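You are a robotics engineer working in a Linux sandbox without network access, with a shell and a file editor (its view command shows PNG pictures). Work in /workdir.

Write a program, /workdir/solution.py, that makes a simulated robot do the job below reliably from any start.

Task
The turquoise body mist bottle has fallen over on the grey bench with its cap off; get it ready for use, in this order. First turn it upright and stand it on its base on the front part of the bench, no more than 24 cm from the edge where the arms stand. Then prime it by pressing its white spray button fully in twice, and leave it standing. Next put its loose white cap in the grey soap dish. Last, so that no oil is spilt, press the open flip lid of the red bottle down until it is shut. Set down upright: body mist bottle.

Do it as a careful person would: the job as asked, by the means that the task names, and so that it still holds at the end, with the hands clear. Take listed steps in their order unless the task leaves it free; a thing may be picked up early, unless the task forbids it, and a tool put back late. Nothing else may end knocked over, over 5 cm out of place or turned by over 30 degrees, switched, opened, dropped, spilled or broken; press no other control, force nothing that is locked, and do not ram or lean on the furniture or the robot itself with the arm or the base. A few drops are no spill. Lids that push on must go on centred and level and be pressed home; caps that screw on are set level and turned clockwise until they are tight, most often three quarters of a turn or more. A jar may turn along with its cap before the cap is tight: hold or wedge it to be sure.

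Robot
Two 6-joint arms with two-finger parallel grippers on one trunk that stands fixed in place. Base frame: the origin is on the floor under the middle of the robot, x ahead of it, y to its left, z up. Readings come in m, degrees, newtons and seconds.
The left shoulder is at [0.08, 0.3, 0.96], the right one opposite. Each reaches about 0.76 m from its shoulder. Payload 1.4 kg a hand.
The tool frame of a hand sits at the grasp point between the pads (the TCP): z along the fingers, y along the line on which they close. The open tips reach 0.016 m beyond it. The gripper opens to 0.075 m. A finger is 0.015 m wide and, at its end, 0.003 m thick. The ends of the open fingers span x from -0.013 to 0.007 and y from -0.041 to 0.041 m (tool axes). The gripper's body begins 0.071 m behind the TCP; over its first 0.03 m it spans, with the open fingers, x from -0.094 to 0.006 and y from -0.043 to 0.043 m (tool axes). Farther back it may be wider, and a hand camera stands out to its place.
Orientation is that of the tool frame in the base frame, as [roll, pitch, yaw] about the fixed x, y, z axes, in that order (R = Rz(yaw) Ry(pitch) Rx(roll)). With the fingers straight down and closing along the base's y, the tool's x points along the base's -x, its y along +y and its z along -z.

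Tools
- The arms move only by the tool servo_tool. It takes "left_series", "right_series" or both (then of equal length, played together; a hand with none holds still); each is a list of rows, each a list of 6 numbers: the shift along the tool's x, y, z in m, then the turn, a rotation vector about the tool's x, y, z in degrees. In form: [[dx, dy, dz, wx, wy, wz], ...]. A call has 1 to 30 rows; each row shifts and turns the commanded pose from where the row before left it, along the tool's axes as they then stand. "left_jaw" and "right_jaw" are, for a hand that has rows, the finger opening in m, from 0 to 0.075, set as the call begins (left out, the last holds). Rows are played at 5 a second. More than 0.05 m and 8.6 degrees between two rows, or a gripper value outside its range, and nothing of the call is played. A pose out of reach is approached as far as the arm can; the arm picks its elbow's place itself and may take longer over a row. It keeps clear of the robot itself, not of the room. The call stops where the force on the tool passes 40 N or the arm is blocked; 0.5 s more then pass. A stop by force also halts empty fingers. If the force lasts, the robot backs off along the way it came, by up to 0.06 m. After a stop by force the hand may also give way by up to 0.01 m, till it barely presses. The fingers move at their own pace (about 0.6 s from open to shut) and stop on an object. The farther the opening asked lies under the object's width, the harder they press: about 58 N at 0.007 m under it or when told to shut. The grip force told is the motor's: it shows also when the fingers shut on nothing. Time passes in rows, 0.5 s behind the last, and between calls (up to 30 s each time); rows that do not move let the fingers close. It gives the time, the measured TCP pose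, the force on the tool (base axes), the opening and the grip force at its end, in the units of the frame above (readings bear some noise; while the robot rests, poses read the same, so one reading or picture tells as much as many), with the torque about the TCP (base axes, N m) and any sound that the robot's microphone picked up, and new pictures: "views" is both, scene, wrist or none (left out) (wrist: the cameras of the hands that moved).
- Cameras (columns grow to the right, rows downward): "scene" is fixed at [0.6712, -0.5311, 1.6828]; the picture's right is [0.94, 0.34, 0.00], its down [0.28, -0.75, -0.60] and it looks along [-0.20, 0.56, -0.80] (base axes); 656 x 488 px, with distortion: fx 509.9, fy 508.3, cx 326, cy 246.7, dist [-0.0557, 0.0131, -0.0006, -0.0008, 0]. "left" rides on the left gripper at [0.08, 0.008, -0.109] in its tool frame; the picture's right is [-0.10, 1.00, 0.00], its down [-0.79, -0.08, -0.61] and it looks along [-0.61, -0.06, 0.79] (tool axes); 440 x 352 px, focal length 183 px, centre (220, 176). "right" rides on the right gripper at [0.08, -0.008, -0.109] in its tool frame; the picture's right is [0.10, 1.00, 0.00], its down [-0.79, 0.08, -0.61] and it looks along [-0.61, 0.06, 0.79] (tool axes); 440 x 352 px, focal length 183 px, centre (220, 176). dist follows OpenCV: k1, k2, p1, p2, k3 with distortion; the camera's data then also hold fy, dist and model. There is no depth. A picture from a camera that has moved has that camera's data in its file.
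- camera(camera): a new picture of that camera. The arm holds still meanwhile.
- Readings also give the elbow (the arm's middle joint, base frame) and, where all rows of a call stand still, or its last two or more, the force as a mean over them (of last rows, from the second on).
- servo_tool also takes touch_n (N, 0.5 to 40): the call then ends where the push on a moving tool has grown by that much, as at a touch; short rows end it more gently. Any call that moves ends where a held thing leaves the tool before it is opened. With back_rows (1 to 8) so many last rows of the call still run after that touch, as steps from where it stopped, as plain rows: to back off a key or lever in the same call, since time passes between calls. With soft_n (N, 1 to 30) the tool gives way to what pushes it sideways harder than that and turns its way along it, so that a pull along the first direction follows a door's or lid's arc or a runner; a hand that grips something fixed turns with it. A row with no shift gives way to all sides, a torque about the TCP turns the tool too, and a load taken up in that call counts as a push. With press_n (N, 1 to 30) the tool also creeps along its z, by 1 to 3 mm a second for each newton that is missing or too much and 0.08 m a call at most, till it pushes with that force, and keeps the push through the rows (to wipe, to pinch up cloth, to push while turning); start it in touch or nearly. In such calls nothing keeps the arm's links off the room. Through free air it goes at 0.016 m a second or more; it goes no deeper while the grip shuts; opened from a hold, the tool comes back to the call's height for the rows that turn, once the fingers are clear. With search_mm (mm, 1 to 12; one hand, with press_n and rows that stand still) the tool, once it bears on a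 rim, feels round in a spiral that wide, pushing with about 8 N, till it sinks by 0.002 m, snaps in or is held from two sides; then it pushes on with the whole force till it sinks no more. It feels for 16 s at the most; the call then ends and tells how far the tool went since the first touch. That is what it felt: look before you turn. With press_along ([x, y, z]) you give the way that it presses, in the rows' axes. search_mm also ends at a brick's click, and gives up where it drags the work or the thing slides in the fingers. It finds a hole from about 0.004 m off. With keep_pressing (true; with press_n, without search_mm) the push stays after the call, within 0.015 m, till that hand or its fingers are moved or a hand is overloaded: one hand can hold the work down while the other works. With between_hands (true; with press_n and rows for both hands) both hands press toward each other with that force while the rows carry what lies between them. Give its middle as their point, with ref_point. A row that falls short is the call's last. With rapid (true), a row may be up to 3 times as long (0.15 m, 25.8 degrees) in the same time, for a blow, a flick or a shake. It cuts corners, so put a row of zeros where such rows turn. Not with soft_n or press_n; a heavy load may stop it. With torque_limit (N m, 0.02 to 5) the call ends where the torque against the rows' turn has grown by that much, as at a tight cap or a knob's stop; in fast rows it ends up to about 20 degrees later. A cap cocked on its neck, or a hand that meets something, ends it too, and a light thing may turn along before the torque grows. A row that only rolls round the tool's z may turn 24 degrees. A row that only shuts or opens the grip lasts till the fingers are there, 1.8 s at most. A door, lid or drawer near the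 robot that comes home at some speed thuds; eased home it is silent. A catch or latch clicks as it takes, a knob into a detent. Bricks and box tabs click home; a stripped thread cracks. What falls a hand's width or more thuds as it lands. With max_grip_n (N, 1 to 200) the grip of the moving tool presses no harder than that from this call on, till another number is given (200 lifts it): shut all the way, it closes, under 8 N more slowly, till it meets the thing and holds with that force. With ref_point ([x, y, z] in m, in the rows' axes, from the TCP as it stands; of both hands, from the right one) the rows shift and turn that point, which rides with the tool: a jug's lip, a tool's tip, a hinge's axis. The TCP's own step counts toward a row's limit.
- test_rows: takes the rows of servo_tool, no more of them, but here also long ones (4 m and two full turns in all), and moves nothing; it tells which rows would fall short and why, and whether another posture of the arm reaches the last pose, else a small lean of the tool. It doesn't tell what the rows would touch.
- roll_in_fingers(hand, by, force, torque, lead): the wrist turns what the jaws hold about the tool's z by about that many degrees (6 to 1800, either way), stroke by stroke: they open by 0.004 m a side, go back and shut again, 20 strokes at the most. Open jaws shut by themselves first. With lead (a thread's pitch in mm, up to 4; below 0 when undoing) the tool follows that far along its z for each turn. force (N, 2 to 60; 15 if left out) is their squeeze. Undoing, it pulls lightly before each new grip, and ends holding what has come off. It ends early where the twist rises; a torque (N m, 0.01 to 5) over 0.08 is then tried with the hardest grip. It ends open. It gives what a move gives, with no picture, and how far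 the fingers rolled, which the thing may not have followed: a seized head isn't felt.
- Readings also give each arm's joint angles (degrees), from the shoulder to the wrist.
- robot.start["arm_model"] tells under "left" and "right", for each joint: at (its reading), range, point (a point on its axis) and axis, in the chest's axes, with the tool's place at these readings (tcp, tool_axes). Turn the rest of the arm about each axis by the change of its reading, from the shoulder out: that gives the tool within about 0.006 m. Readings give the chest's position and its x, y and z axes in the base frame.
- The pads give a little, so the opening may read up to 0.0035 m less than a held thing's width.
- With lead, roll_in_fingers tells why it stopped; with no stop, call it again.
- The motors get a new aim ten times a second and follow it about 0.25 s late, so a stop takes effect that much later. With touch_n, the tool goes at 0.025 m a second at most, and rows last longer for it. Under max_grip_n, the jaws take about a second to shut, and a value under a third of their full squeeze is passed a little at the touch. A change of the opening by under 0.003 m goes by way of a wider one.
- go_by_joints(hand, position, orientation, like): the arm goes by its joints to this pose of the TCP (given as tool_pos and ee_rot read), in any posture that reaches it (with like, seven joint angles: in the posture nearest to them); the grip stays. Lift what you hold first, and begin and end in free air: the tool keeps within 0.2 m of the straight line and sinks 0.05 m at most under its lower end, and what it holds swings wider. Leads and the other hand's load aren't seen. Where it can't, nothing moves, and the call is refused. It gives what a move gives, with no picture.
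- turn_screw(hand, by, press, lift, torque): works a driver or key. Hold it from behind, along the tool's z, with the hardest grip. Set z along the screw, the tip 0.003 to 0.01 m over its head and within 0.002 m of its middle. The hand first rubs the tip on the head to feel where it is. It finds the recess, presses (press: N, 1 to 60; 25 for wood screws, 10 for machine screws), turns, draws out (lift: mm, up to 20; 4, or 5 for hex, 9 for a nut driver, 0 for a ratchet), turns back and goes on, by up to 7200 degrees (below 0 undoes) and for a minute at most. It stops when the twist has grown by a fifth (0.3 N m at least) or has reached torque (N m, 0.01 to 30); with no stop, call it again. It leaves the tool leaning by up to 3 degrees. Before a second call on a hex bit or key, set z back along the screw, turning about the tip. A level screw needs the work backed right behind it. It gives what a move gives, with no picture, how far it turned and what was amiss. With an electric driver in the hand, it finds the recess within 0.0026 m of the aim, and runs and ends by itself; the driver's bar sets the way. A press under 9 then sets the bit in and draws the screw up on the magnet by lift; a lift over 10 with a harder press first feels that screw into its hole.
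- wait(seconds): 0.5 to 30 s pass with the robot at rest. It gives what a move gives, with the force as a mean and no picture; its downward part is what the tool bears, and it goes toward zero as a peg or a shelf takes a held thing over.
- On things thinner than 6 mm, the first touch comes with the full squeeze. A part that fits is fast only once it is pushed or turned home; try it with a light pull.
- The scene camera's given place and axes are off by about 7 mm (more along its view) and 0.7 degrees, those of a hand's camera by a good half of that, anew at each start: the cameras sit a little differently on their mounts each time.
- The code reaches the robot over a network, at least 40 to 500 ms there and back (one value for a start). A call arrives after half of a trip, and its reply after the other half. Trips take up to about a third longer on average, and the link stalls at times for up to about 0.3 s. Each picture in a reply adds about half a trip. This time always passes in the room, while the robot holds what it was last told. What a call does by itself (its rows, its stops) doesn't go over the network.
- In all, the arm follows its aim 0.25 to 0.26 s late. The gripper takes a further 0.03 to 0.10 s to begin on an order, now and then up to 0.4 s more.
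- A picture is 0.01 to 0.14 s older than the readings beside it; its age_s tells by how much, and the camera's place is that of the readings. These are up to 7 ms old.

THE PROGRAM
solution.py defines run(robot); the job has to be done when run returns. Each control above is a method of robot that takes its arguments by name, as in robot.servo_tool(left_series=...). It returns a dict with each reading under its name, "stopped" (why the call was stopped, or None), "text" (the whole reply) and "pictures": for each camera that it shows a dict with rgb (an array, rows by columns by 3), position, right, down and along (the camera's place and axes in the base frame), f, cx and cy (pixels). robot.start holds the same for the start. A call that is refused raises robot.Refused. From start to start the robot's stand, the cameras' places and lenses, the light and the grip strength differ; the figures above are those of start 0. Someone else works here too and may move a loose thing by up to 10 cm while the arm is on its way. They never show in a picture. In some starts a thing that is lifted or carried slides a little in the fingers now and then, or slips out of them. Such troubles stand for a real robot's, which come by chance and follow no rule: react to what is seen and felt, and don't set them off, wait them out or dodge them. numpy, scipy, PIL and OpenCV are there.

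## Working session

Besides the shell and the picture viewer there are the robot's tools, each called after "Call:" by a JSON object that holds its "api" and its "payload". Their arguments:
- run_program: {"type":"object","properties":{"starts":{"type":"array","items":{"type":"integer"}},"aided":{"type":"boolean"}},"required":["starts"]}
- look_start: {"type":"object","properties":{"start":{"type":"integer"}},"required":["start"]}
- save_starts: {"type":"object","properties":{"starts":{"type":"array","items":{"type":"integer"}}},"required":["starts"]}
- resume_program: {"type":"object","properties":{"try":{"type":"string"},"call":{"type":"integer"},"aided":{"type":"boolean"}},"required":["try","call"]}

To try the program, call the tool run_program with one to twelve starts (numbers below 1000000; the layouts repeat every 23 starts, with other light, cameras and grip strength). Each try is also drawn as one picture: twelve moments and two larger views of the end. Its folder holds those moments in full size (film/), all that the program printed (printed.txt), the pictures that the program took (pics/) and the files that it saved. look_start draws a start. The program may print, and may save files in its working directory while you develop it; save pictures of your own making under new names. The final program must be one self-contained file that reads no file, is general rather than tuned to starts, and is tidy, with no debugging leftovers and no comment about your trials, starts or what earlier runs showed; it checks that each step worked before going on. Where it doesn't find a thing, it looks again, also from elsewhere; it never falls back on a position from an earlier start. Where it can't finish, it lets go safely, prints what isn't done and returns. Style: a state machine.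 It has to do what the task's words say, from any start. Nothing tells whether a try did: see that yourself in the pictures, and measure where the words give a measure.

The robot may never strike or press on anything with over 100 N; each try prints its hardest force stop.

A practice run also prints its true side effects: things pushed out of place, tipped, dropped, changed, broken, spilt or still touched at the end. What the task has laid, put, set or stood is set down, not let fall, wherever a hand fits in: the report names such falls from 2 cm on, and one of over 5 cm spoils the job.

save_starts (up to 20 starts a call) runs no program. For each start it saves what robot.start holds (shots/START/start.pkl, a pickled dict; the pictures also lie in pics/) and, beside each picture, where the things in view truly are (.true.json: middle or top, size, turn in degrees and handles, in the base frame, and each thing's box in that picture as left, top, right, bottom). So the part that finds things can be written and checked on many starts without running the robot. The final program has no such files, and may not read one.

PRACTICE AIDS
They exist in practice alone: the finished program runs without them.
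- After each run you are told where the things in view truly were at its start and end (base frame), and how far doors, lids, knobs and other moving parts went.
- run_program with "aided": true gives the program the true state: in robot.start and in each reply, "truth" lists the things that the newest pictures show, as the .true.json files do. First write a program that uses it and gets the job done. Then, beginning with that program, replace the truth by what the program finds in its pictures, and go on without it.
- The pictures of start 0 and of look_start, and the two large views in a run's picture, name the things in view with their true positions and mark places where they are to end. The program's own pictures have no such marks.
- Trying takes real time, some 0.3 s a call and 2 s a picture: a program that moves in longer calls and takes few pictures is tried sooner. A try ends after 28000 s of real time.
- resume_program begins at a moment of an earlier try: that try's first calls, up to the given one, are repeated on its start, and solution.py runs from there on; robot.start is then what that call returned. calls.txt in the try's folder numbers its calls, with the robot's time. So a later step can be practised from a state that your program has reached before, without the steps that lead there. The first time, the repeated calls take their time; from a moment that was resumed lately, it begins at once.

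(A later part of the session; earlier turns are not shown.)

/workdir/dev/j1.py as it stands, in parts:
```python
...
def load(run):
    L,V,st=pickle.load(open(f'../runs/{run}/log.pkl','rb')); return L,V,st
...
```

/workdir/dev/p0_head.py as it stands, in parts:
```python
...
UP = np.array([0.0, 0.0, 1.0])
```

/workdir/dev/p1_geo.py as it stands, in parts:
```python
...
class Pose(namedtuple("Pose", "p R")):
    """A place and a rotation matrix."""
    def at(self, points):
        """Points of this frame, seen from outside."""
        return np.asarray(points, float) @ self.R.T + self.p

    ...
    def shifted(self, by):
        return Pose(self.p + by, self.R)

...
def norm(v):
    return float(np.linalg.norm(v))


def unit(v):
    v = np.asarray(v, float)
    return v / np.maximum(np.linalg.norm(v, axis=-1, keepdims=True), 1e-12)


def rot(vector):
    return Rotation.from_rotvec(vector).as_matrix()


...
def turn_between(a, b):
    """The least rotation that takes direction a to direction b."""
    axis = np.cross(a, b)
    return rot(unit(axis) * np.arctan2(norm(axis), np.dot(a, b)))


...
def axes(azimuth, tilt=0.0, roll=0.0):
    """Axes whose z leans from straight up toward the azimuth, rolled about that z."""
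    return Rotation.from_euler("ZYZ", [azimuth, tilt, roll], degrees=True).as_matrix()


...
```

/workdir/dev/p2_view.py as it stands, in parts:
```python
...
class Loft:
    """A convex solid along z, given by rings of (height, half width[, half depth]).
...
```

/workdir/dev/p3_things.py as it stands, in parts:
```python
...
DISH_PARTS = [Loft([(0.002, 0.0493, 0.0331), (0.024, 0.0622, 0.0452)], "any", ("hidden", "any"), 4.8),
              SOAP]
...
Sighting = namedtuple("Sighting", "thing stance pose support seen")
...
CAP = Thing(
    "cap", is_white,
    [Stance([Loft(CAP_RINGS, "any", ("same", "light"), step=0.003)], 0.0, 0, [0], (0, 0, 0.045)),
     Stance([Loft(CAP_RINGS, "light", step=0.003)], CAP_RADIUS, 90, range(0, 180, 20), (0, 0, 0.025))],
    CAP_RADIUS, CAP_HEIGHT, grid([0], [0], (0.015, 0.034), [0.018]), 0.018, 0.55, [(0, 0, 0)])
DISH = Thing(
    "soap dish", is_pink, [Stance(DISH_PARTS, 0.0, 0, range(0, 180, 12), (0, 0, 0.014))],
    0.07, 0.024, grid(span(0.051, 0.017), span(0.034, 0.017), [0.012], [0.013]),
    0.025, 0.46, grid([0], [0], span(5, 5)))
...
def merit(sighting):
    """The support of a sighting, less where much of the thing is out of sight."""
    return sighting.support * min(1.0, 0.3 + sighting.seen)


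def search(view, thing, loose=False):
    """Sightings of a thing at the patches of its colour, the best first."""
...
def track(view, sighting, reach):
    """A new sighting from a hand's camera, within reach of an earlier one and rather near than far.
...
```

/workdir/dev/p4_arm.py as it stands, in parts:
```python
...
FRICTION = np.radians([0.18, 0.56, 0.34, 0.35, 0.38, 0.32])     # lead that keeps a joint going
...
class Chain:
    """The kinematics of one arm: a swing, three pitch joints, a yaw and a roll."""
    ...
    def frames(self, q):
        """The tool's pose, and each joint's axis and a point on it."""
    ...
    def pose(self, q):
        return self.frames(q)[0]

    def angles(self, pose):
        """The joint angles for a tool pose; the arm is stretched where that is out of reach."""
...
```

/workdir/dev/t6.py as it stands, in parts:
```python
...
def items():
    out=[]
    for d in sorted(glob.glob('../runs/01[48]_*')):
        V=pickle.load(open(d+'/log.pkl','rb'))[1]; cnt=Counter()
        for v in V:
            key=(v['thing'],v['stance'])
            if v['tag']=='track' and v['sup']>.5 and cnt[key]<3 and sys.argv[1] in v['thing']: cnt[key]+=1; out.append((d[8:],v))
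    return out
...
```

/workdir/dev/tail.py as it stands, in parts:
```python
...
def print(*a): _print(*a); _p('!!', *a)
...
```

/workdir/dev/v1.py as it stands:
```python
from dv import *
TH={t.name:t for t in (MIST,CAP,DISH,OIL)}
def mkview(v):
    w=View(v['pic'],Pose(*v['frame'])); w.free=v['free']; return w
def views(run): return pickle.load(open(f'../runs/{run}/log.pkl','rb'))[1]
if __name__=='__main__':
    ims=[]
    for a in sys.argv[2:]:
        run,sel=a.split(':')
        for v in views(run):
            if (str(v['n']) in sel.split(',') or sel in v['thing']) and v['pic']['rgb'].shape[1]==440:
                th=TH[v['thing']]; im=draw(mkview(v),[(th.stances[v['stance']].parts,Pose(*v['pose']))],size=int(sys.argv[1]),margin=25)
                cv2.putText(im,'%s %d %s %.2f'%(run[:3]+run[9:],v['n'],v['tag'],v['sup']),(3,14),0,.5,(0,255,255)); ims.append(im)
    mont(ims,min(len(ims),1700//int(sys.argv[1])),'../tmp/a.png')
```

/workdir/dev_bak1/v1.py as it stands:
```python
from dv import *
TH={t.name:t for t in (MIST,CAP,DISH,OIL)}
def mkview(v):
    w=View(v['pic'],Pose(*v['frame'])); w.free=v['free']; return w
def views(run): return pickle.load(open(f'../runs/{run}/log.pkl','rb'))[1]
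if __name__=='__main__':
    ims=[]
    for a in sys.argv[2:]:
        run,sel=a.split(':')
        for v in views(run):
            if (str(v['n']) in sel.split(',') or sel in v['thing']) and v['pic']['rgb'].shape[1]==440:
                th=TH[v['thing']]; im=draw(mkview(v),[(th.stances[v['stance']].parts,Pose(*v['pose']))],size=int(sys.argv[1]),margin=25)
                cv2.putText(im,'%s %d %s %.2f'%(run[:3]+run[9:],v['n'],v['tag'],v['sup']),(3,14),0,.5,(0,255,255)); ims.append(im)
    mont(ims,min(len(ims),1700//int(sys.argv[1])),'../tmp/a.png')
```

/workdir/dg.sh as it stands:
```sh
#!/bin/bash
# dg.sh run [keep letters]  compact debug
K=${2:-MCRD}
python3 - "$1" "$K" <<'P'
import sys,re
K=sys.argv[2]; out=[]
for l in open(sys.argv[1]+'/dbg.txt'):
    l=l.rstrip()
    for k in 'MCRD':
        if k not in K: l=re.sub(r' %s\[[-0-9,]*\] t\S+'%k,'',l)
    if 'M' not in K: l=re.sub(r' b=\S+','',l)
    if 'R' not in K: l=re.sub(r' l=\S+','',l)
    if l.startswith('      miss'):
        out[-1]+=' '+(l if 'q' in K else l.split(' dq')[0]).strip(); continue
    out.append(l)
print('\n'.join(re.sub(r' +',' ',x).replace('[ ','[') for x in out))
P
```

View /workdir/tmp/a.png

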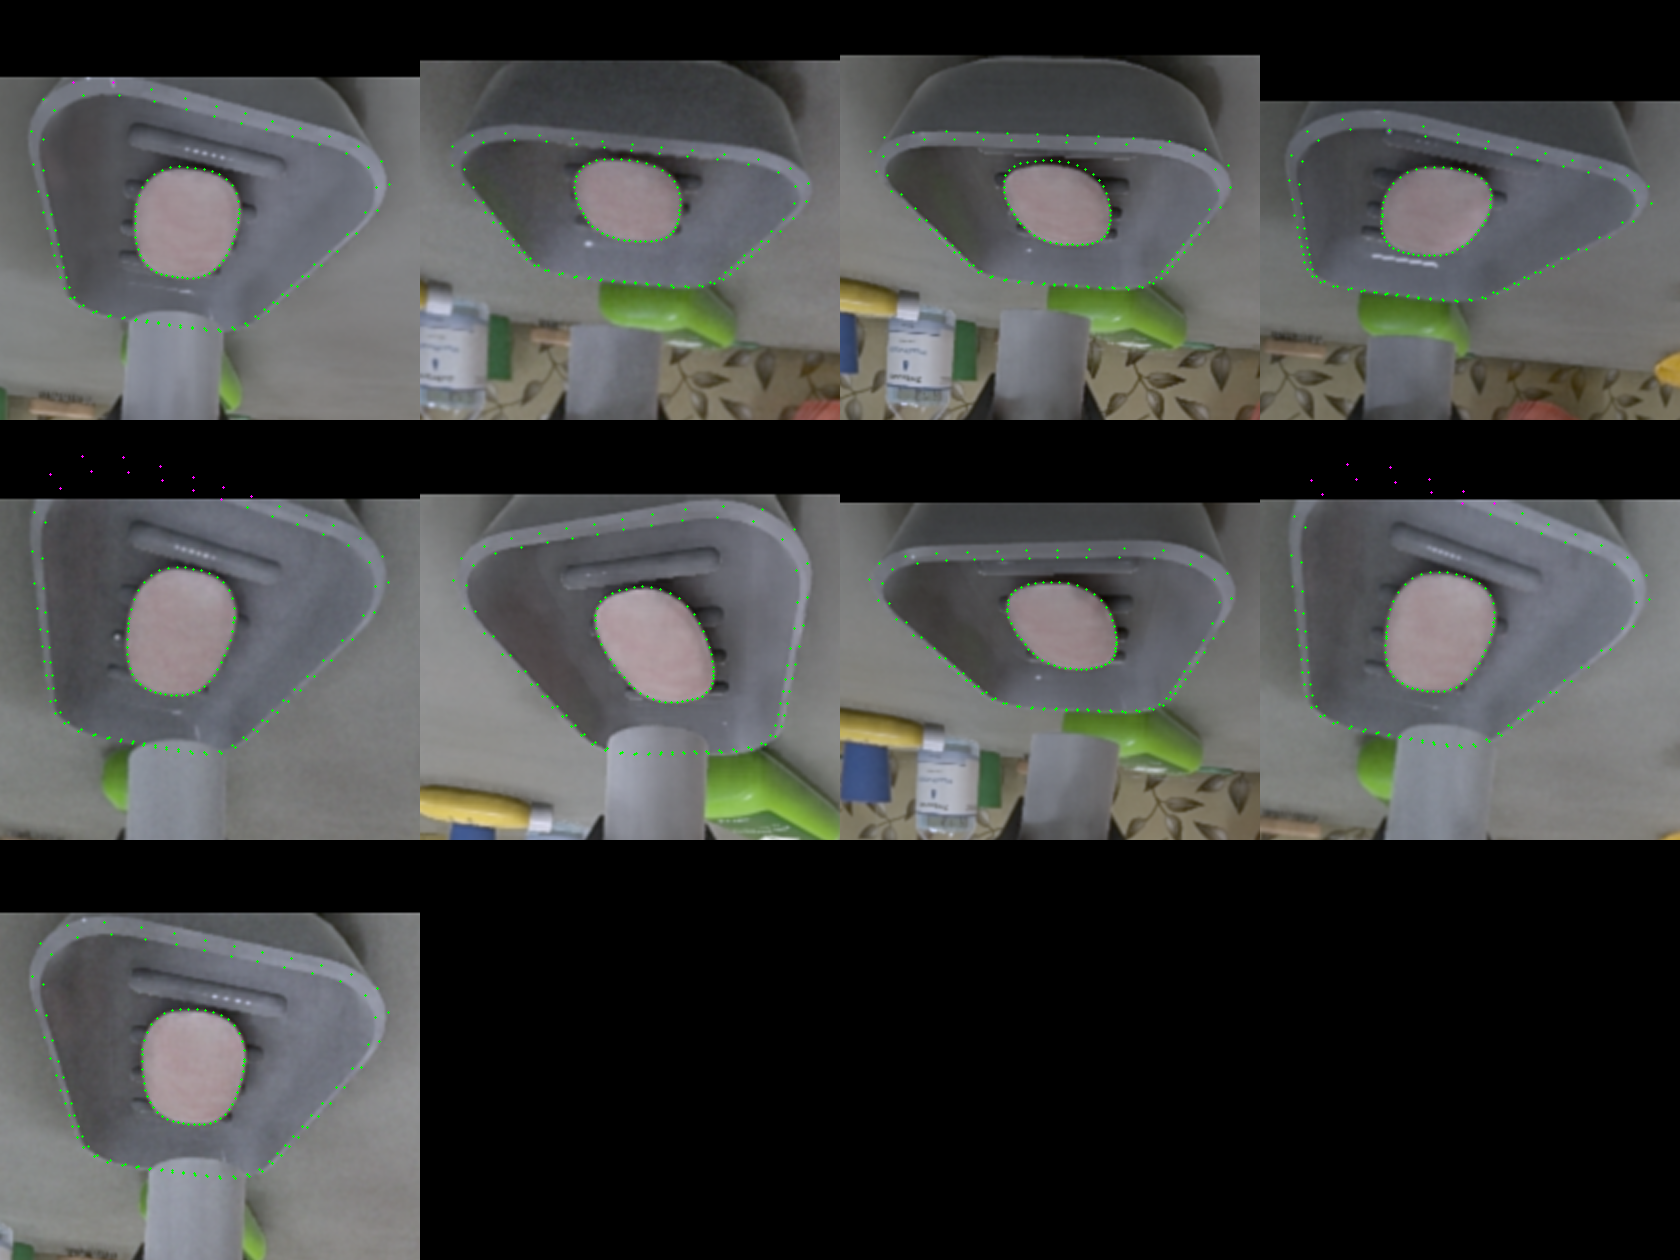

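```bash
cd /workdir/dev; cat t6.py; cat > t14.py <<'E'
from v1 import *
def mk(kind_out,inner,sy,wall=True):
    soap=Loft([(0.012,.031,.0173),(0.0135,.031,.0173)],'pink',power=2.55,pose=Pose(np.zeros(3),axes(sy)))
    rings=[(0.002, 0.0493, 0.0331), (0.024, 0.0625, 0.0446)] if wall else [(0.023, 0.0625, 0.0446), (0.024, 0.0625, 0.0446)]
    P=[Loft(rings,'any',('hidden',kind_out),5.0),soap]
    if inner: P.append(Loft([(0.023,.0602,.0423),(0.024,.0602,.0423)],'dark',('hidden','dark'),5.0))
    return P
M={'old':DISH_PARTS,'any+in':mk('any',1,6),'any+in nowall':mk('any',1,6,0),'light+in':mk('light',1,6),'any':mk('any',0,6)}
H=[]
for d in sorted(glob.glob('../runs/02[0-9]_*')):
    L,V,st,P=pickle.load(open(d+'/log.pkl','rb'))
    vs=[v for v in V if v['tag']=='track' and v['thing']==DISH.name]
    if vs: H.append((vs[-1],[x for x in V if x['tag']=='held' and x['thing']==CAP.name][-1]))
S=[]
for d in sorted(glob.glob('../runs/02[0-9]_*')):
    L,V,st,P=pickle.load(open(d+'/log.pkl','rb'))
    vs=[v for v in V if v['tag']=='search' and v['thing']==DISH.name and v['pic']['rgb'].shape[1]>500]
    S+=[vs[0],vs[-1]]
rng=np.random.default_rng(0)
for name,P in M.items():
    th=DISH._replace(stances=[DISH.stances[0]._replace(parts=P)])
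    o=[]
    for v in S:
        s=search(mkview(v),th); o.append((merit(s[0]),norm(s[0].pose.p[:2]-v['truth']['soap dish']['centre'][:2])*1000,max([merit(x) for x in s if norm(x.pose.p-s[0].pose.p)>.04]+[0])))
    o=np.array(o); print(name,'scene merit',o[:,0].round(2),'maxerr %.0f second %.2f'%(o[:,1].max(),o[:,2].max()))
    sup=[];res=[]
    for v,h in H:
      for rep in range(3):
        b=Pose(*v['before']).shifted(rng.normal(0,.007,3)*(rep>0))
        s=track(mkview(v),Sighting(th,th.stances[0],b,0,0),.035); T=v['truth']
        c=Pose(*h['pose']).at([0,0,.0245]); rel=turn_between(s.pose.R[:,2],UP)@(c-s.pose.p)
        sup.append(merit(s)); res.append((rel-(np.array(T['spray cap']['centre'])-np.r_[T['soap dish']['centre'][:2],.85]))*1000)
    res=np.array(res); print('   hand',np.round(sup[::3],2),'min %.2f'%min(sup),'mean',res.mean(0).round(1),'sd',res.std(0).round(1),'max',np.abs(res).max(0).round(1))
E
time python3 t14.py
```

```text
# robustness of track: perturb the prior, compare with the best known fit
from dv import *
from v1 import mkview,TH
from multiprocessing import Pool
import time
def items():
    out=[]
    for d in sorted(glob.glob('../runs/01[48]_*')):
        V=pickle.load(open(d+'/log.pkl','rb'))[1]; cnt=Counter()
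        for v in V:
            key=(v['thing'],v['stance'])
            if v['tag']=='track' and v['sup']>.5 and cnt[key]<3 and sys.argv[1] in v['thing']: cnt[key]+=1; out.append((d[8:],v))
    return out
def one(a):
    d,v=a; th=TH[v['thing']]; w=mkview(v); rs=np.random.RandomState(v['n']); st=th.stances[v['stance']]
    ref=Sighting(th,st,Pose(*v['pose']),v['sup'],1); res=[]; t0=time.process_time()
    for k in range(4):
        lean=rot(np.radians(rs.randn(3)*[2.5,2.5,2]))
        w2=copy(w); m=middle_of(ref); w2.frame=Pose(m+lean@(w.frame.p-m),lean@w.frame.R)
        prior=ref._replace(pose=ref.pose.shifted(rs.uniform(-1,1,3)*[.025,.025,.02]))
        o=track(w2,prior,0.04); res.append((1000*norm(middle_of(o)-m),o.support))
    return d,v['n'],v['stance'],v['sup'],res,(time.process_time()-t0)/4
if __name__=='__main__':
    bad=0;N=0;T=[]
    for d,n,st,sup,res,t in Pool(os.cpu_count()).map(one,items()):
        b=sum(e>3 for e,s in res); bad+=b; N+=4; T.append(t)
        if b: print(d,n,'st',st,'sup%.2f'%sup,' '.join('%.0f/%.2f'%r for r in res))
    print('bad',bad,'of',N,'time %.2f'%np.mean(T))
old scene merit [0.67 0.67 0.68 0.54 0.66 0.54 0.66 0.66 0.68 0.57 0.71 0.52 0.69 0.54 0.69 0.53 0.71 0.57 0.66 0.56] maxerr 21 second 0.43
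   hand [0.52 0.5  0.43 0.49 0.55 0.53 0.41 0.5  0.54] min 0.41 mean [-4.1 -0.6  2.3] sd [3.8 2.1 1.7] max [17.1  7.7  5.3]
any+in scene merit [0.65 0.66 0.58 0.49 0.64 0.58 0.64 0.63 0.59 0.45 0.63 0.44 0.6  0.46 0.62 0.47 0.61 0.49 0.64 0.52] maxerr 22 second 0.33
   hand [0.52 0.44 0.48 0.48 0.55 0.55 0.46 0.49 0.55] min 0.41 mean [-0.1 -0.1  0.4] sd [1.2 1.  0.6] max [2.  2.6 1.3]
any+in nowall scene merit [0.65 0.65 0.56 0.45 0.63 0.57 0.63 0.63 0.59 0.45 0.62 0.42 0.59 0.49 0.62 0.45 0.6  0.47 0.64 0.53] maxerr 22 second 0.33
   hand [0.5  0.44 0.5  0.5  0.56 0.56 0.5  0.5  0.55] min 0.43 mean [0.1 0.1 0.3] sd [1.2 0.9 0.5] max [3.4 2.3 1.1]
light+in scene merit [0.61 0.62 0.6  0.49 0.63 0.56 0.63 0.63 0.6  0.43 0.64 0.42 0.62 0.42 0.64 0.47 0.63 0.47 0.63 0.42] maxerr 22 second 0.31
   hand [0.51 0.46 0.51 0.49 0.53 0.53 0.47 0.48 0.53] min 0.44 mean [ 0.4 -0.2  0.2] sd [1.2 0.7 0.6] max [3.3 1.2 1.2]
any scene merit [0.66 0.66 0.69 0.53 0.68 0.54 0.68 0.67 0.68 0.55 0.72 0.53 0.71 0.57 0.73 0.51 0.71 0.56 0.67 0.59] maxerr 21 second 0.41
   hand [0.51 0.54 0.53 0.51 0.55 0.59 0.5  0.5  0.54] min 0.49 mean [-1.1 -0.3  1.1] sd [2.  1.  1.2] max [6.2 2.4 3.6]
real	1m47.698s
user	1m45.946s
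sys	0m7.330s
```

```bash
cd /workdir/dev; cat > t15.py <<'E'
from v1 import *
def PP(r,s): return Pose(np.array(r[s+'_tool_pos']),Rotation.from_euler('xyz',r[s+'_ee_rot'],degrees=True).as_matrix())
for d in sorted(glob.glob('../runs/022_*'))[:6]:
    L,V,st,P=pickle.load(open(d+'/log.pkl','rb')); print(d); ch=Chain(st,'right'); prev=None; 
    for n,where,name,k,r,T in L:
        if name!='servo_tool' or not ('place_cap/carry' in where or 'place_cap/lower_onto' in where): continue
        m=PP(r,'right'); q=np.degrees(ch.angles(m)); e=(np.array(T['spray cap']['centre'])-m.p)*1000
        # the last direction of each joint's command
        C=m; 
        if prev is None: e0=e; prev=q
        rows=np.array(k['right_series'])
        print('  %-8s'%where.split('/')[-1],'dq',(q-prev).round(2),'true-read',(e-e0).round(1)); prev=q
E
python3 t15.py
```

```text
../runs/022_start10
  carry    dq [0. 0. 0. 0. 0. 0.] true-read [0. 0. 0.]
  glide    dq [ 0.37  1.98  2.97 -4.66  0.29 -0.07] true-read [ 0.3 -2.6  0.9]
  glide    dq [ 0.07  0.04  0.06 -0.21  0.21 -0.16] true-read [ 0.  -2.7  1.1]
  glide    dq [-0.02  0.35  1.02 -1.28 -0.03  0.04] true-read [-0.4 -2.5  0.7]
  glide    dq [ 0.01  0.09  0.39 -0.97  0.01 -0.03] true-read [ 0.5 -2.7  0.4]
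  glide    dq [-0.08  0.03  0.15 -0.37 -0.1   0.07] true-read [ 0.  -2.2  0.6]
  glide    dq [-0.02 -0.08  0.78 -1.6  -0.13  0.02] true-read [ 0.6 -1.6  0.3]
../runs/022_start11
  carry    dq [0. 0. 0. 0. 0. 0.] true-read [0. 0. 0.]
  glide    dq [-0.42  0.28  5.23 -5.91 -0.63 -0.31] true-read [-0.4  0.8  0.1]
  settle   dq [ 0.08  0.52 -0.13 -0.09  0.16  0.1 ] true-read [ 0.2 -2.8  0.4]
  glide    dq [-0.   -0.01  0.95 -1.01 -0.5   0.01] true-read [-0.3 -2.2  0.3]
  glide    dq [-0.03  0.19  0.37 -0.66  0.2   0.17] true-read [ 0.  -1.5  0.1]
  glide    dq [ 0.05  0.29  0.16 -0.05  0.   -0.12] true-read [-0.3 -2.8  0.1]
  glide    dq [-0.01  0.14  0.25 -1.1   0.08 -0.03] true-read [ 0.2 -1.9  0.3]
  glide    dq [-0.01  0.    0.49 -1.3  -0.02 -0.02] true-read [ 0.  -2.3  0.2]
../runs/022_start12
  carry    dq [0. 0. 0. 0. 0. 0.] true-read [0. 0. 0.]
  glide    dq [-0.55  4.05 -2.85 -1.14 -0.18 -0.21] true-read [-0.1  0.8  0.5]
  settle   dq [-0.19 -0.08  0.95 -0.99 -0.41 -0.49] true-read [-0.1 -1.9 -0.1]
  glide    dq [-0.25  0.03  0.96 -1.27 -0.26 -0.17] true-read [ 0.1  0.1 -0.3]
  glide    dq [ 0.21  0.09  0.03 -0.2   0.11  0.05] true-read [ 0.8 -2.   0.3]
  glide    dq [ 0.01  0.07  0.52 -0.56  0.11  0.01] true-read [ 0.  -1.8  0.1]
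  glide    dq [ 0.02 -0.04  0.66 -1.19 -0.11 -0.01] true-read [ 0.6 -2.5  0.3]
  glide    dq [ 0.03  0.1   0.26 -1.12  0.37  0.19] true-read [ 1.1 -2.3  0.1]
../runs/022_start13
  carry    dq [0. 0. 0. 0. 0. 0.] true-read [0. 0. 0.]
  glide    dq [-0.86  2.56  1.17 -3.35 -0.84 -0.35] true-read [-0.5  0.1 -0.1]
  settle   dq [-0.03  0.17 -0.44 -0.74  0.28 -0.33] true-read [ 0.3 -3.1  0.1]
  settle   dq [ 0.05  0.04  0.25 -0.23 -0.05  0.34] true-read [ 0.5 -3.  -0.3]
  glide    dq [-0.01  0.05  0.28 -0.22 -0.02 -0.01] true-read [-0.2 -2.9 -0.3]
  glide    dq [ 0.05  0.2   0.48 -0.78  0.07 -0.01] true-read [-0.5 -3.4  0.2]
  glide    dq [-0.01  0.11  0.35 -0.45  0.08  0.05] true-read [-0.5 -3.1 -0.3]
  glide    dq [-0.01  0.08  0.26 -0.94 -0.14 -0.01] true-read [-0.1 -2.7  0.6]
../runs/022_start8
  carry    dq [0. 0. 0. 0. 0. 0.] true-read [0. 0. 0.]
  glide    dq [-0.56  2.46  0.48 -3.11 -0.51 -0.42] true-read [ 0.  -0.2 -0.3]
  settle   dq [ 0.03  0.39  0.38 -0.27  0.23  0.01] true-read [-0.3 -2.8 -1.2]
  settle   dq [ 0.01 -0.23 -0.27  0.19  0.16  0.13] true-read [ 0.1 -3.6 -1. ]
  glide    dq [-0.05  0.11  0.14 -0.35 -0.04 -0.03] true-read [-0.5 -3.2 -0.8]
  glide    dq [ 0.03  0.32  0.44 -0.57  0.03  0.02] true-read [-0.4 -3.5 -0.8]
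  glide    dq [ 0.03 -0.02  0.48 -0.66  0.02  0.02] true-read [-0.7 -3.8 -0.4]
  glide    dq [-0.03  0.25  0.44 -0.79 -0.03 -0.02] true-read [-0.4 -2.6 -0.8]
  glide    dq [ 0.06  0.08  0.27 -1.16  0.04  0.04] true-read [ 0.1 -3.5 -1.2]
../runs/022_start9
  carry    dq [0. 0. 0. 0. 0. 0.] true-read [0. 0. 0.]
  glide    dq [-0.47  2.33  1.48 -4.2  -0.76 -0.35] true-read [ 0.5  0.5 -0.7]
  settle   dq [-0.1   0.09 -0.06  0.16  0.1  -0.26] true-read [-0.3 -3.9 -0.8]
  glide    dq [-0.15 -0.05  0.9  -1.15 -0.21 -0.14] true-read [ 0.3 -1.8 -1.1]
  glide    dq [ 0.05  0.33  0.17 -0.39 -0.08  0.09] true-read [ 0.  -2.7 -0.5]
  glide    dq [ 0.11  0.19  0.59 -1.    0.28  0.08] true-read [ 0.3 -3.2 -1. ]
  glide    dq [-0.02  0.02  0.42 -1.14 -0.02 -0.04] true-read [ 0.3 -3.2 -1. ]
  glide    dq [-0.02  0.12 -0.09 -0.24 -0.03 -0.  ] true-read [ 0.3 -3.1  0. ]
```

```bash
cd /workdir/dev; cat > t15.py <<'E'
from v1 import *
import matplotlib; matplotlib.use('Agg')
E
python3 t15.py 2>&1 | tail -1
cat > t15.py <<'E'
from v1 import *
def PP(r,s): return Pose(np.array(r[s+'_tool_pos']),Rotation.from_euler('xyz',r[s+'_ee_rot'],degrees=True).as_matrix())
for d in sorted(glob.glob('../runs/022_*'))[:6]:
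    L,V,st,P=pickle.load(open(d+'/log.pkl','rb')); print(d); ch=Chain(st,'right'); prev=None; C=PP(st,'right'); out=[]
    for n,where,name,k,r,T in L:
        if name=='go_by_joints' and k['hand']=='right': C=Pose(np.array(k['position']),Rotation.from_euler('xyz',k['orientation'],degrees=True).as_matrix())
        if name!='servo_tool' or 'right_series' not in k: continue
        for row in k['right_series']: C=C@Pose(np.array(row[:3]),rot(np.radians(row[3:])))
        if not ('place_cap/carry' in where or 'place_cap/lower_onto' in where): continue
        m=PP(r,'right'); q=np.degrees(ch.angles(m)); e=(np.array(T['spray cap']['centre'])-m.p)*1000
        if prev is None: e0=e; prev=q
        lead=np.degrees(ch.angles(C))-q
        out.append('(dq%+.2f ld%+.2f e%+.1f)'%((q-prev)[0],lead[0],(e-e0)[1])); prev=q
    print(' '.join(out))
E
python3 t15.py
```

```text
ModuleNotFoundError: No module named 'matplotlib'
../runs/022_start10
(dq+0.00 ld-0.13 e+0.0) (dq+0.37 ld+0.13 e-2.6) (dq+0.07 ld+0.08 e-2.7) (dq-0.02 ld+0.03 e-2.5) (dq+0.01 ld-0.02 e-2.7) (dq-0.08 ld+0.00 e-2.2) (dq-0.02 ld+0.04 e-1.6)
../runs/022_start11
(dq+0.00 ld-0.06 e+0.0) (dq-0.42 ld-0.11 e+0.8) (dq+0.08 ld+0.21 e-2.8) (dq-0.00 ld+0.21 e-2.2) (dq-0.03 ld+0.25 e-1.5) (dq+0.05 ld+0.20 e-2.8) (dq-0.01 ld+0.19 e-1.9) (dq-0.01 ld+0.19 e-2.3)
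../runs/022_start12
(dq+0.00 ld-0.01 e+0.0) (dq-0.55 ld-0.22 e+0.8) (dq-0.19 ld+0.29 e-1.9) (dq-0.25 ld+0.13 e+0.1) (dq+0.21 ld+0.16 e-2.0) (dq+0.01 ld+0.19 e-1.8) (dq+0.02 ld+0.19 e-2.5) (dq+0.03 ld+0.17 e-2.3)
../runs/022_start13
(dq+0.00 ld+0.01 e+0.0) (dq-0.86 ld-0.11 e+0.1) (dq-0.03 ld+0.28 e-3.1) (dq+0.05 ld+0.26 e-3.0) (dq-0.01 ld+0.27 e-2.9) (dq+0.05 ld+0.21 e-3.4) (dq-0.01 ld+0.18 e-3.1) (dq-0.01 ld+0.15 e-2.7)
../runs/022_start8
(dq+0.00 ld-0.28 e+0.0) (dq-0.56 ld-0.20 e-0.2) (dq+0.03 ld+0.14 e-2.8) (dq+0.01 ld+0.13 e-3.6) (dq-0.05 ld+0.19 e-3.2) (dq+0.03 ld+0.16 e-3.5) (dq+0.03 ld+0.13 e-3.8) (dq-0.03 ld+0.15 e-2.6) (dq+0.06 ld+0.11 e-3.5)
../runs/022_start9
(dq+0.00 ld-0.11 e+0.0) (dq-0.47 ld-0.18 e+0.5) (dq-0.10 ld+0.28 e-3.9) (dq-0.15 ld+0.03 e-1.8) (dq+0.05 ld+0.12 e-2.7) (dq+0.11 ld+0.11 e-3.2) (dq-0.02 ld+0.12 e-3.2) (dq-0.02 ld+0.15 e-3.1)
```

```bash
cd /workdir/dev; cat > t15.py <<'E'
from v1 import *
def PP(r,s): return Pose(np.array(r[s+'_tool_pos']),Rotation.from_euler('xyz',r[s+'_ee_rot'],degrees=True).as_matrix())
def data(side,thing,keys):
  out=[]
  for d in sorted(glob.glob('../runs/02[02]_*')):
    L,V,st,P=pickle.load(open(d+'/log.pkl','rb')); ch=Chain(st,side); C=PP(st,side); calls=[]
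    for n,where,name,k,r,T in L:
        if name=='go_by_joints' and k['hand']==side: C=Pose(np.array(k['position']),Rotation.from_euler('xyz',k['orientation'],degrees=True).as_matrix())
        if name!='servo_tool' or side+'_series' not in k: continue
        A=[]
        for row in k[side+'_series']: C=C@Pose(np.array(row[:3]),rot(np.radians(row[3:]))); A.append(np.degrees(ch.angles(C)[0]))
        m=PP(r,side); e=None
        if any(x in where for x in keys):
            rad=(m.p-ch.point[0])*[1,1,0]; e=np.degrees((np.array(T[thing]['centre'])-m.p)@np.cross(UP,unit(rad))/norm(rad))
        calls.append((A,np.degrees(ch.angles(m)[0]),e))
    out.append(calls)
  return out
for D in (data('right','spray cap',('place_cap/carry','place_cap/lower_onto')),data('left','body mist bottle',('set_mist_down/lower_onto',))):
  for P in (0,.1,.14,.18):
    row=[]
    for W in (0.0,.05,.1,.2,9):
        res=[]
        for calls in D:
            L=calls[0][1]; es=[]
            for A,M,e in calls:
                for a in A: L=np.clip(L,a-.18-P-W,a+.18+P+W)
                L=np.clip(L,M-P,M+P)
                if e is not None: es.append(e-(L-M))
            es=es[:-2]
            res+=list(np.array(es)-np.mean(es))
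        row.append('%.3f'%np.std(res))
    print(P,row)
E
python3 t15.py
```

```text
0 ['0.114', '0.114', '0.114', '0.114', '0.114']
0.1 ['0.066', '0.055', '0.052', '0.072', '0.096']
0.14 ['0.049', '0.042', '0.050', '0.072', '0.096']
0.18 ['0.045', '0.047', '0.052', '0.074', '0.097']
0 ['0.058', '0.058', '0.058', '0.058', '0.058']
0.1 ['0.100', '0.100', '0.101', '0.097', '0.087']
0.14 ['0.108', '0.109', '0.109', '0.101', '0.087']
0.18 ['0.117', '0.118', '0.115', '0.101', '0.087']
```

```bash
cd /workdir; for s in 9 8; do ./dg.sh runs/022_start$s Rq | grep -A60 'shut_lid/close_in' | grep -v 'search' | cut -c1-230 | head -24; echo; done
```

```text
 81 t178 shut_lid/close_in/glide l n9 [622.2 -23.9 1086.4] g5.9 | R[670,-60,932] t0 l=60.0 miss [0.2 1.8 -1.8] dq [-0.11 -0.08 0.26 0.12 0.1 -0.15] bias [-0.02 -0.09 0.35 -0.28 0.08 -0.03]
 82 t180 shut_lid/close_in/glide l n8 [645.2 -38.7 1083.6] g5.9 | R[670,-60,932] t0 l=60.0 miss [0.5 0.8 0.1] dq [-0.07 -0.05 0.16 -0.2 0.03 -0.05] bias [0.02 -0.06 0.26 -0.16 0.08 -0. ]
 track red bottle st2 sup0.57 seen0.55 p[660. -80. 860.] tilt4.8 az4 err[-6.6 -14.4 9. ]
 84 t183 shut_lid/close_in/glide l n8 [670.3 -52.7 1079.9] g5.9 | R[670,-60,932] t0 l=60.0 miss [1.9 0.5 2.3] dq [-0.11 0.74 -1.87 1.13 -0.01 -0.09] bias [0.02 -0.47 1.29 -0.78 0.08 -0. ]
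 track red bottle st2 sup0.49 seen0.54 p[661. -78. 860.] tilt4.9 az5 err[-5.5 -12. 8.7]
 opening 60 corner [668.8 -52.6 1053.4]
 hinge [666.5 -49.9 1021.9]
 86 t186 shut_lid/glide l n7 [670.3 -53. 1062.3] g5.9 | R[670,-59,932] t1 l=53.5 miss [1.1 -0.1 -8.2] dq [-0.03 0.69 -0.11 0.23 -0.02 -0.13] bias [0.02 -1.08 1.39 -0.99 0.08 -0. ]
 87 t189 shut_lid/settle l n12 [668.7 -52.9 1069.1] g5.9 | R[670,-60,932] t0 l=53.9 miss [-0.5 -0. -1.4] dq [-0.01 -0.28 0.91 -0.73 -0.12 0.05] bias [0.03 -0.93 0.89 -0.59 0.15 -0.03]
 88 t191 shut_lid/glide l n10 [669.4 -52.6 1062.3] g5.9 | R[670,-60,932] t0 l=53.3 miss [0.2 0.3 2.8] dq [-0.1 -0.28 0.4 -0.72 -0.32 0.04] bias [0.03 -0.93 0.89 -0.59 0.15 -0.03]
 89 t194 shut_lid/trace l n9 [669.5 -65.7 1063. ] g5.9 | R[670,-60,932] t0 l=53.3 miss [-0.6 0.2 7.6] dq [0.01 -0.33 -0.66 0.49 -0. 0.01] bias [0.03 -0.93 0.89 -0.59 0.15 -0.03]
 hinge [666.4 -51. 1021. ]
 91 t196 shut_lid/trace l n11 [670. -78.7 1050.4] g5.9 | R[670,-57,932] t2 l=34.6 miss [-0.4 0.2 8.9] dq [0.04 -0.59 -0.11 -0.2 0.14 -0.07] bias [0.03 -0.93 0.89 -0.59 0.15 -0.03]
 92 t198 shut_lid/press_lid/push l n4 [669.7 -78.7 1044.9] g5.9 | R[669,-54,932] t4 l=19.6
 93 t199 shut_lid/press_lid/push l n4 [668.9 -78.7 1037.1] g5.9 click | R[669,-53,932] t5 l=-0.0
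 94 t201 shut_lid/press_lid/push l n5 [670. -79.6 1041.1] g5.9 | R[670,-60,932] t0 l=-0.0
 95 t203 shut_lid/draw_back l n8 [669.2 -79.1 1075.5] g5.9 | R[670,-60,932] t0 l=-0.0 miss [-0.8 0.5 9.4] dq [0.09 -0.48 -0.52 0.2 0.39 0.02] bias [0.03 -0.49 1.36 -0.77 0.15 -0.03]
 96 t206 shut_lid/draw_back l n12 [636.9 -58.5 1074.8] g5.9 | R[670,-60,932] t0 l=-0.0 miss [1.1 -0.2 -7.6] dq [0.04 0.64 -0.09 0.24 0.33 0.09] bias [0.03 -1.07 1.44 -0.99 0.15 -0.03]
 opening 0 corner [669.4 -80.5 1035.3]
 98 t213 review/park/travel l n30 [424.8 266.3 985.8] g5.9 | R[670,-60,932] t0 l=-0.0
 99 t218 review/park/travel l n23 [338.3 329.7 928.5] g5.9 | R[670,-60,932] t0 l=-0.0 miss [-1.7 -0.3 -1.5] dq [0.13 -0.6 1. -0.72 0.17 0.03] bias [-0.04 -0.75 0.88 -0.59 0.05 -0.05]
!! The job is done.
cpu 19.912502225

 84 t193 shut_lid/close_in/glide l n8 [624.8 28.1 1093.7] g6.0 | R[670,-10,932] t0 l=60.0 miss [0.1 1. -2.7] dq [-0.21 0.04 0.45 -0.37 -0.49 0.04] bias [0.19 -0.18 0.67 -0.54 0.26 -0.03]
 85 t196 shut_lid/close_in/glide l n8 [645.3 10.2 1092.9] g6.0 | R[670,-10,932] t0 l=60.0 miss [-0.6 -0.8 1.2] dq [0.1 -0.22 0.45 -0.65 0.1 0.16] bias [0.13 -0.06 0.42 -0.18 0.21 -0.03]
 track red bottle st2 sup0.58 seen0.55 p[676. -21. 868.] tilt2.3 az6 err[3.6 -9.4 17.6]
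 87 t198 shut_lid/close_in/glide l n8 [668.2 -5.2 1088.3] g6.0 | R[670,-10,932] t0 l=60.0 miss [-0.4 -0.2 1.2] dq [0.08 0.05 -0.54 0.68 0.18 -0.08] bias [0.09 -0.09 0.72 -0.55 0.11 0.02]
 track red bottle st2 sup0.52 seen0.54 p[675. -21. 867.] tilt2.3 az6 err[2.8 -9. 16.4]
 opening 60 corner [668.1 -4.9 1061.8]
 hinge [668.1 -0.6 1030.3]
 89 t201 shut_lid/glide l n7 [668.8 -5.5 1073.7] g6.0 | R[670,-10,932] t0 l=60.0 miss [0.4 -0.3 -5.1] dq [0.04 0.39 -0.05 0.27 0.14 0.08] bias [0.09 -0.31 0.75 -0.7 0.11 0.02]
 90 t204 shut_lid/settle l n12 [668.7 -5.8 1075.6] g6.0 | R[670,-10,932] t0 l=60.0 miss [0.3 -0.6 -3.2] dq [0.02 0.3 -0.06 0.07 -0.08 0.01] bias [0.08 -0.48 0.78 -0.74 0.16 0.01]
 91 t207 shut_lid/settle l n12 [668.6 -5.1 1077.1] g6.0 | R[670,-10,932] t0 l=60.0 miss [0.2 0.1 -1.7] dq [-0.02 0.14 -0.02 0.09 -0.04 0.07] bias [0.09 -0.55 0.79 -0.79 0.18 -0.03]
 92 t210 shut_lid/glide l n10 [669. -6. 1070.8] g6.0 | R[670,-10,932] t0 l=58.4 miss [0.6 -0.8 3. ] dq [0.07 -0.02 -0.09 -0.52 0.07 -0.18] bias [0.09 -0.55 0.79 -0.79 0.18 -0.03]
 93 t212 shut_lid/trace l n9 [670.4 -18.2 1070.7] g6.0 | R[670,-10,932] t0 l=56.0 miss [0.5 -0.2 7.4] dq [0.01 -0.18 -0.63 -0.01 0.08 0.07] bias [0.09 -0.55 0.79 -0.79 0.18 -0.03]
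 hinge [667.1 -1. 1030.2]
 95 t215 shut_lid/trace l n11 [670.7 -30.8 1060.1] g6.0 | R[670,-8,932] t1 l=34.2 miss [-0.9 -0.5 11.3] dq [0.08 -0.85 0.23 -0.81 0.05 -0.02] bias [0.09 -0.55 0.79 -0.79 0.18 -0.03]
 96 t217 shut_lid/press_lid/push l n4 [670.4 -30.8 1051. ] g6.0 | R[670,-4,932] t4 l=10.6
 97 t218 shut_lid/press_lid/push l n4 [669.9 -30.6 1047. ] g6.0 click | R[669,-6,932] t3 l=-0.0
 98 t220 shut_lid/press_lid/push l n5 [670.2 -31.7 1049.4] g6.0 | R[670,-10,932] t0 l=-0.0
 99 t222 shut_lid/draw_back l n8 [670.3 -32.1 1080. ] g6.0 | R[670,-10,932] t0 l=-0.0 miss [0.1 -0.4 5.6] dq [0.14 -0.25 -0.19 -0.29 0.52 0.14] bias [0.09 -0.42 0.9 -0.63 -0.11 -0.03]
100 t225 shut_lid/draw_back l n10 [638.2 -9.8 1082.1] g6.0 | R[670,-10,932] t0 l=-0.0 miss [-0.4 -1.1 -4.8] dq [0.08 0.3 0.06 0.25 -0.12 0. ] bias [0.05 -0.58 0.86 -0.77 -0.05 -0.03]
 opening 0 corner [673.2 -27.8 1045.9]
102 t232 review/park/travel l n30 [376.2 288.5 978.1] g6.0 | R[670,-10,932] t0 l=-0.0
103 t236 review/park/travel l n19 [340.9 329.9 930. ] g6.0 | R[670,-10,932] t0 l=-0.0 miss [0.9 -0.1 0. ] dq [0.22 -0.03 0.01 -0.21 0.26 -0.18] bias [-0.07 -0.57 0.86 -0.65 -0.05 0.07]
!! The job is done.
cpu 19.749871402
```

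```bash
cd /workdir/dev; cat >> t15.py <<'E'
for calls in data('left','body mist bottle',('set_mist_down/lower_onto','set_mist_down/carry')):
    prev=None; o=[]
    for A,M,e in calls:
        if e is not None:
            if not o: e0=e
            o.append('(dq%+.2f ld%+.2f e%+.2f)'%(M-prev,A[-1]-M,e-e0))
        prev=M
    print(' '.join(o))
E
python3 t15.py | tail -9
```

```text
(dq-25.61 ld-0.10 e+0.00) (dq-5.85 ld-0.82 e-9.93) (dq-44.32 ld-0.05 e+0.60) (dq+0.08 ld+0.03 e+0.75) (dq-0.03 ld-0.03 e+0.69) (dq-0.02 ld+0.03 e+0.66) (dq+0.12 ld-0.03 e+0.77) (dq-0.07 ld-0.03 e+0.70) (dq-0.05 ld+0.03 e+0.71) (dq+0.01 ld+0.08 e+0.76)
(dq+12.73 ld+0.21 e+0.00) (dq+0.02 ld+0.20 e+0.01) (dq+1.08 ld+0.21 e-0.10) (dq+0.03 ld+0.05 e-0.05) (dq-0.01 ld+0.03 e-0.07) (dq-0.00 ld+0.01 e-0.06) (dq-0.03 ld+0.01 e-0.11) (dq+0.09 ld-0.07 e-0.09) (dq-0.12 ld-0.04 e-0.26)
(dq-19.30 ld-0.18 e+0.00) (dq-3.64 ld-0.16 e+0.42) (dq-0.02 ld-0.07 e+0.37) (dq+0.10 ld+0.10 e+0.67) (dq-0.00 ld+0.10 e+0.66) (dq+0.01 ld+0.09 e+0.66) (dq-0.06 ld+0.14 e+0.69) (dq+0.07 ld+0.08 e+0.67) (dq-0.08 ld+0.13 e+0.59) (dq+0.06 ld+0.10 e+0.65) (dq-0.02 ld+0.11 e+0.65) (dq+0.01 ld+0.11 e+0.69)
(dq-25.84 ld-0.05 e+0.00) (dq-2.96 ld-0.09 e+0.22) (dq+0.27 ld+0.24 e+0.38) (dq+0.00 ld+0.25 e+0.44) (dq+0.00 ld+0.25 e+0.42) (dq+0.08 ld+0.17 e+0.39) (dq-0.04 ld+0.13 e+0.36) (dq+0.01 ld+0.08 e+0.30)
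(dq-20.09 ld-0.27 e+0.00) (dq-0.05 ld-0.26 e-0.00) (dq-0.00 ld-0.28 e-0.03) (dq+0.10 ld-0.14 e+0.03) (dq-0.14 ld-0.09 e+0.02) (dq+0.05 ld-0.10 e+0.03) (dq+0.02 ld-0.12 e+0.06) (dq-0.04 ld-0.11 e+0.01) (dq-0.06 ld-0.04 e-0.00)
(dq-28.04 ld-0.07 e+0.00) (dq-3.30 ld-0.18 e+0.18) (dq+0.27 ld+0.09 e+0.47) (dq+0.06 ld+0.11 e+0.46) (dq-0.06 ld+0.10 e+0.41) (dq+0.01 ld+0.08 e+0.42) (dq-0.04 ld+0.11 e+0.41) (dq+0.04 ld+0.09 e+0.45) (dq-0.00 ld+0.08 e+0.48) (dq-0.01 ld+0.08 e+0.49)
(dq-21.37 ld-0.24 e+0.00) (dq-1.01 ld-0.20 e+0.03) (dq+0.11 ld-0.07 e+0.20) (dq-0.04 ld+0.11 e+0.35) (dq-0.15 ld+0.00 e+0.11) (dq+0.08 ld+0.08 e+0.25) (dq+0.04 ld+0.11 e+0.30) (dq+0.04 ld+0.08 e+0.34) (dq-0.02 ld+0.09 e+0.27)
(dq-21.89 ld-0.26 e+0.00) (dq-3.41 ld-0.33 e+0.25) (dq-1.94 ld-0.36 e+0.24) (dq-0.03 ld-0.38 e+0.33) (dq+0.11 ld-0.10 e+0.42) (dq-0.07 ld-0.13 e+0.32) (dq+0.07 ld-0.23 e+0.40) (dq-0.17 ld-0.16 e+0.23) (dq+0.03 ld-0.13 e+0.30) (dq+0.06 ld-0.15 e+0.32) (dq-0.13 ld-0.04 e+0.37)
(dq-28.60 ld-0.16 e+0.00) (dq-3.69 ld-0.14 e-0.02) (dq-0.06 ld-0.24 e+0.03) (dq+0.06 ld+0.10 e+0.09) (dq+0.06 ld-0.02 e+0.11) (dq-0.04 ld-0.09 e+0.08) (dq-0.07 ld-0.10 e+0.02) (dq+0.04 ld-0.14 e+0.08) (dq-0.01 ld-0.18 e+0.01)
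```

```bash
cd /workdir/dev; cat > t15.py <<'E'
from v1 import *
def PP(r,s): return Pose(np.array(r[s+'_tool_pos']),Rotation.from_euler('xyz',r[s+'_ee_rot'],degrees=True).as_matrix())
def data(side,thing,keys):
  out=[]
  for d in sorted(glob.glob('../runs/02[02]_*')):
    L,V,st,P=pickle.load(open(d+'/log.pkl','rb')); ch=Chain(st,side); C=PP(st,side); calls=[]
    for n,where,name,k,r,T in L:
        if name=='go_by_joints' and k['hand']==side: C=Pose(np.array(k['position']),Rotation.from_euler('xyz',k['orientation'],degrees=True).as_matrix())
        if name!='servo_tool' or side+'_series' not in k: continue
        A=[]
        for row in k[side+'_series']: C=C@Pose(np.array(row[:3]),rot(np.radians(row[3:]))); A.append(np.degrees(ch.angles(C)))
        m=PP(r,side); e=J=None; q=ch.angles(m)
        if any(x in where for x in keys):
            c=np.array(T[thing]['centre']); lat=np.cross(UP,unit((m.p-ch.point[0])*[1,1,0])); e=(c-m.p)@lat*1000
            _,ax,pt=ch.frames(q); J=np.cross(ax,c-pt)@lat*1000*np.pi/180
        calls.append((A,np.degrees(q),e,J,where.split('/')[-1]))
    out.append(calls)
  return out
DD=(data('right','spray cap',('place_cap/carry','place_cap/lower_onto')),data('left','body mist bottle',('set_mist_down/lower_onto',)))
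F=np.degrees(FRICTION)
if __name__=='__main__':
  for D in DD:
    rows=[]
    for P0,P4,P5 in product((0,.05,.1,.14,.2),(0,.1,.2,.35,.5,.7),(0,.2,.5)):
        P=np.array([P0,0,0,0,P4,P5]); res=[]
        for calls in D:
            L=calls[0][1]; es=[]
            for A,M,e,J,w in calls:
                for a in A: L=np.clip(L,a-F-P-.05,a+F+P+.05)
                L=np.clip(L,M-P,M+P)
                if e is not None: es.append(e-J@(L-M))
            es=es[:-2]; res+=list(np.array(es)-np.mean(es))
        rows.append((round(np.std(res),2),P0,P4,P5))
    print(rows[0],sorted(rows)[:8])
  for calls in DD[1][1:7]:
    prev=None; o=[]
    for A,M,e,J,w in calls:
        if e is not None:
            if not o: e0=e; print(J.round(1))
            o.append('(%s dq%s ld%s e%+.1f)'%(w[:2],(M-prev)[[0,4,5]].round(1),(A[-1]-M)[[0,4,5]].round(1),e-e0))
        prev=M
    print(re.sub(' +',' ',' '.join(o[:5])) if (re:=__import__('re')) else 0)
E
python3 t15.py
```

```text
(np.float64(1.28), 0, 0, 0) [(np.float64(0.47), 0.14, 0, 0), (np.float64(0.48), 0.14, 0, 0.2), (np.float64(0.51), 0.14, 0, 0.5), (np.float64(0.52), 0.14, 0.1, 0.2), (np.float64(0.53), 0.14, 0.1, 0), (np.float64(0.54), 0.1, 0, 0.5), (np.float64(0.54), 0.2, 0, 0), (np.float64(0.55), 0.14, 0.1, 0.5)]
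(np.float64(0.51), 0, 0, 0) [(np.float64(0.24), 0.14, 0, 0), (np.float64(0.24), 0.14, 0, 0.2), (np.float64(0.24), 0.14, 0.1, 0), (np.float64(0.24), 0.14, 0.1, 0.2), (np.float64(0.24), 0.14, 0.2, 0), (np.float64(0.24), 0.14, 0.2, 0.2), (np.float64(0.24), 0.14, 0.35, 0), (np.float64(0.24), 0.14, 0.35, 0.2)]
[-9.1  0.   0.9  0.7  1.1  0.3]
(gl dq[ 1.1 -1.8 2.2] ld[0.2 1. 0.2] e+0.0) (gl dq[0. 0. 0.1] ld[ 0.1 0.9 -0.5] e+0.5) (gl dq[-0. 0. -0.1] ld[ 0. 0.8 -0.4] e+0.3) (gl dq[-0. -0. 0.1] ld[ 0. 0.9 -0.5] e+0.4) (gl dq[-0. 0. -0.2] ld[ 0. 0.8 -0.4] e-0.1)
[-9.3  0.  -0.9 -0.7  1.1  0.4]
(gl dq[-0. -0.6 0.2] ld[-0.1 -2.4 0.1] e+0.0) (se dq[ 0.1 -1.3 0. ] ld[ 0.1 -1. 0.1] e+2.8) (gl dq[-0. -0. -0.2] ld[ 0.1 -1.8 0.3] e+2.7) (gl dq[ 0. 0. -0.] ld[ 0.1 -1.8 0.3] e+2.7) (gl dq[-0.1 0. 0.1] ld[ 0.1 -1.8 0.2] e+3.0)
[-9.2 -0.1 -1.  -0.7  1.3  0.3]
(gl dq[ 0.3 0.5 -0.1] ld[ 0.2 -0.8 0. ] e+0.0) (gl dq[ 0. 0.3 -0.2] ld[ 0.3 -0.9 0.1] e+0.6) (gl dq[ 0. 0. -0.1] ld[ 0.2 -1.2 0.5] e+0.4) (gl dq[0.1 0.1 0.7] ld[ 0.2 -1.6 0.1] e+0.2) (gl dq[-0. -0.2 -0.2] ld[ 0.1 -1.6 -0.1] e-0.1)
[-8.3 -0.  -1.2 -0.8  1.2  0.3]
(gl dq[-0.1 -0.8 0.1] ld[-0.3 -2.1 -0.3] e+0.0) (se dq[-0. -0.5 -0.3] ld[-0.3 -2.2 -0.4] e-0.2) (gl dq[ 0.1 0.2 -0.1] ld[-0.1 -1.4 0.2] e+0.3) (gl dq[-0.1 -0. 0. ] ld[-0.1 -1.6 0.3] e+0.1) (gl dq[0. 0. 0.] ld[-0.1 -1.7 0.3] e+0.3)
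[-8.4 -0.  -1.2 -0.8  1.   0.3]
(gl dq[ 0.3 -0. 0.6] ld[ 0.1 -1.3 -0.1] e+0.0) (gl dq[0.1 0.2 0.5] ld[ 0.1 -1.1 -0.1] e-0.1) (gl dq[-0.1 -0. -0.5] ld[ 0.1 -1.2 -0.2] e-0.5) (gl dq[ 0. 0. -0.1] ld[ 0.1 -1.4 -0.1] e-0.4) (gl dq[-0. -0. 0.] ld[ 0.1 -1.5 -0.1] e-0.5)
[-9.2 -0.1 -0.9 -0.7  1.3  0.3]
(gl dq[ 0.1 -0.1 -0.2] ld[-0.1 -1.7 -0.1] e+0.0) (se dq[-0. -0.8 0. ] ld[ 0.1 -1.1 -0.2] e+1.4) (gl dq[-0.1 -0. -0.5] ld[ 0. -0.9 0.3] e-0.8) (gl dq[0.1 0.1 0.5] ld[ 0.1 -1. 0.3] e+0.5) (gl dq[ 0. -0.1 0. ] ld[ 0.1 -0.9 0.3] e+0.9)
```

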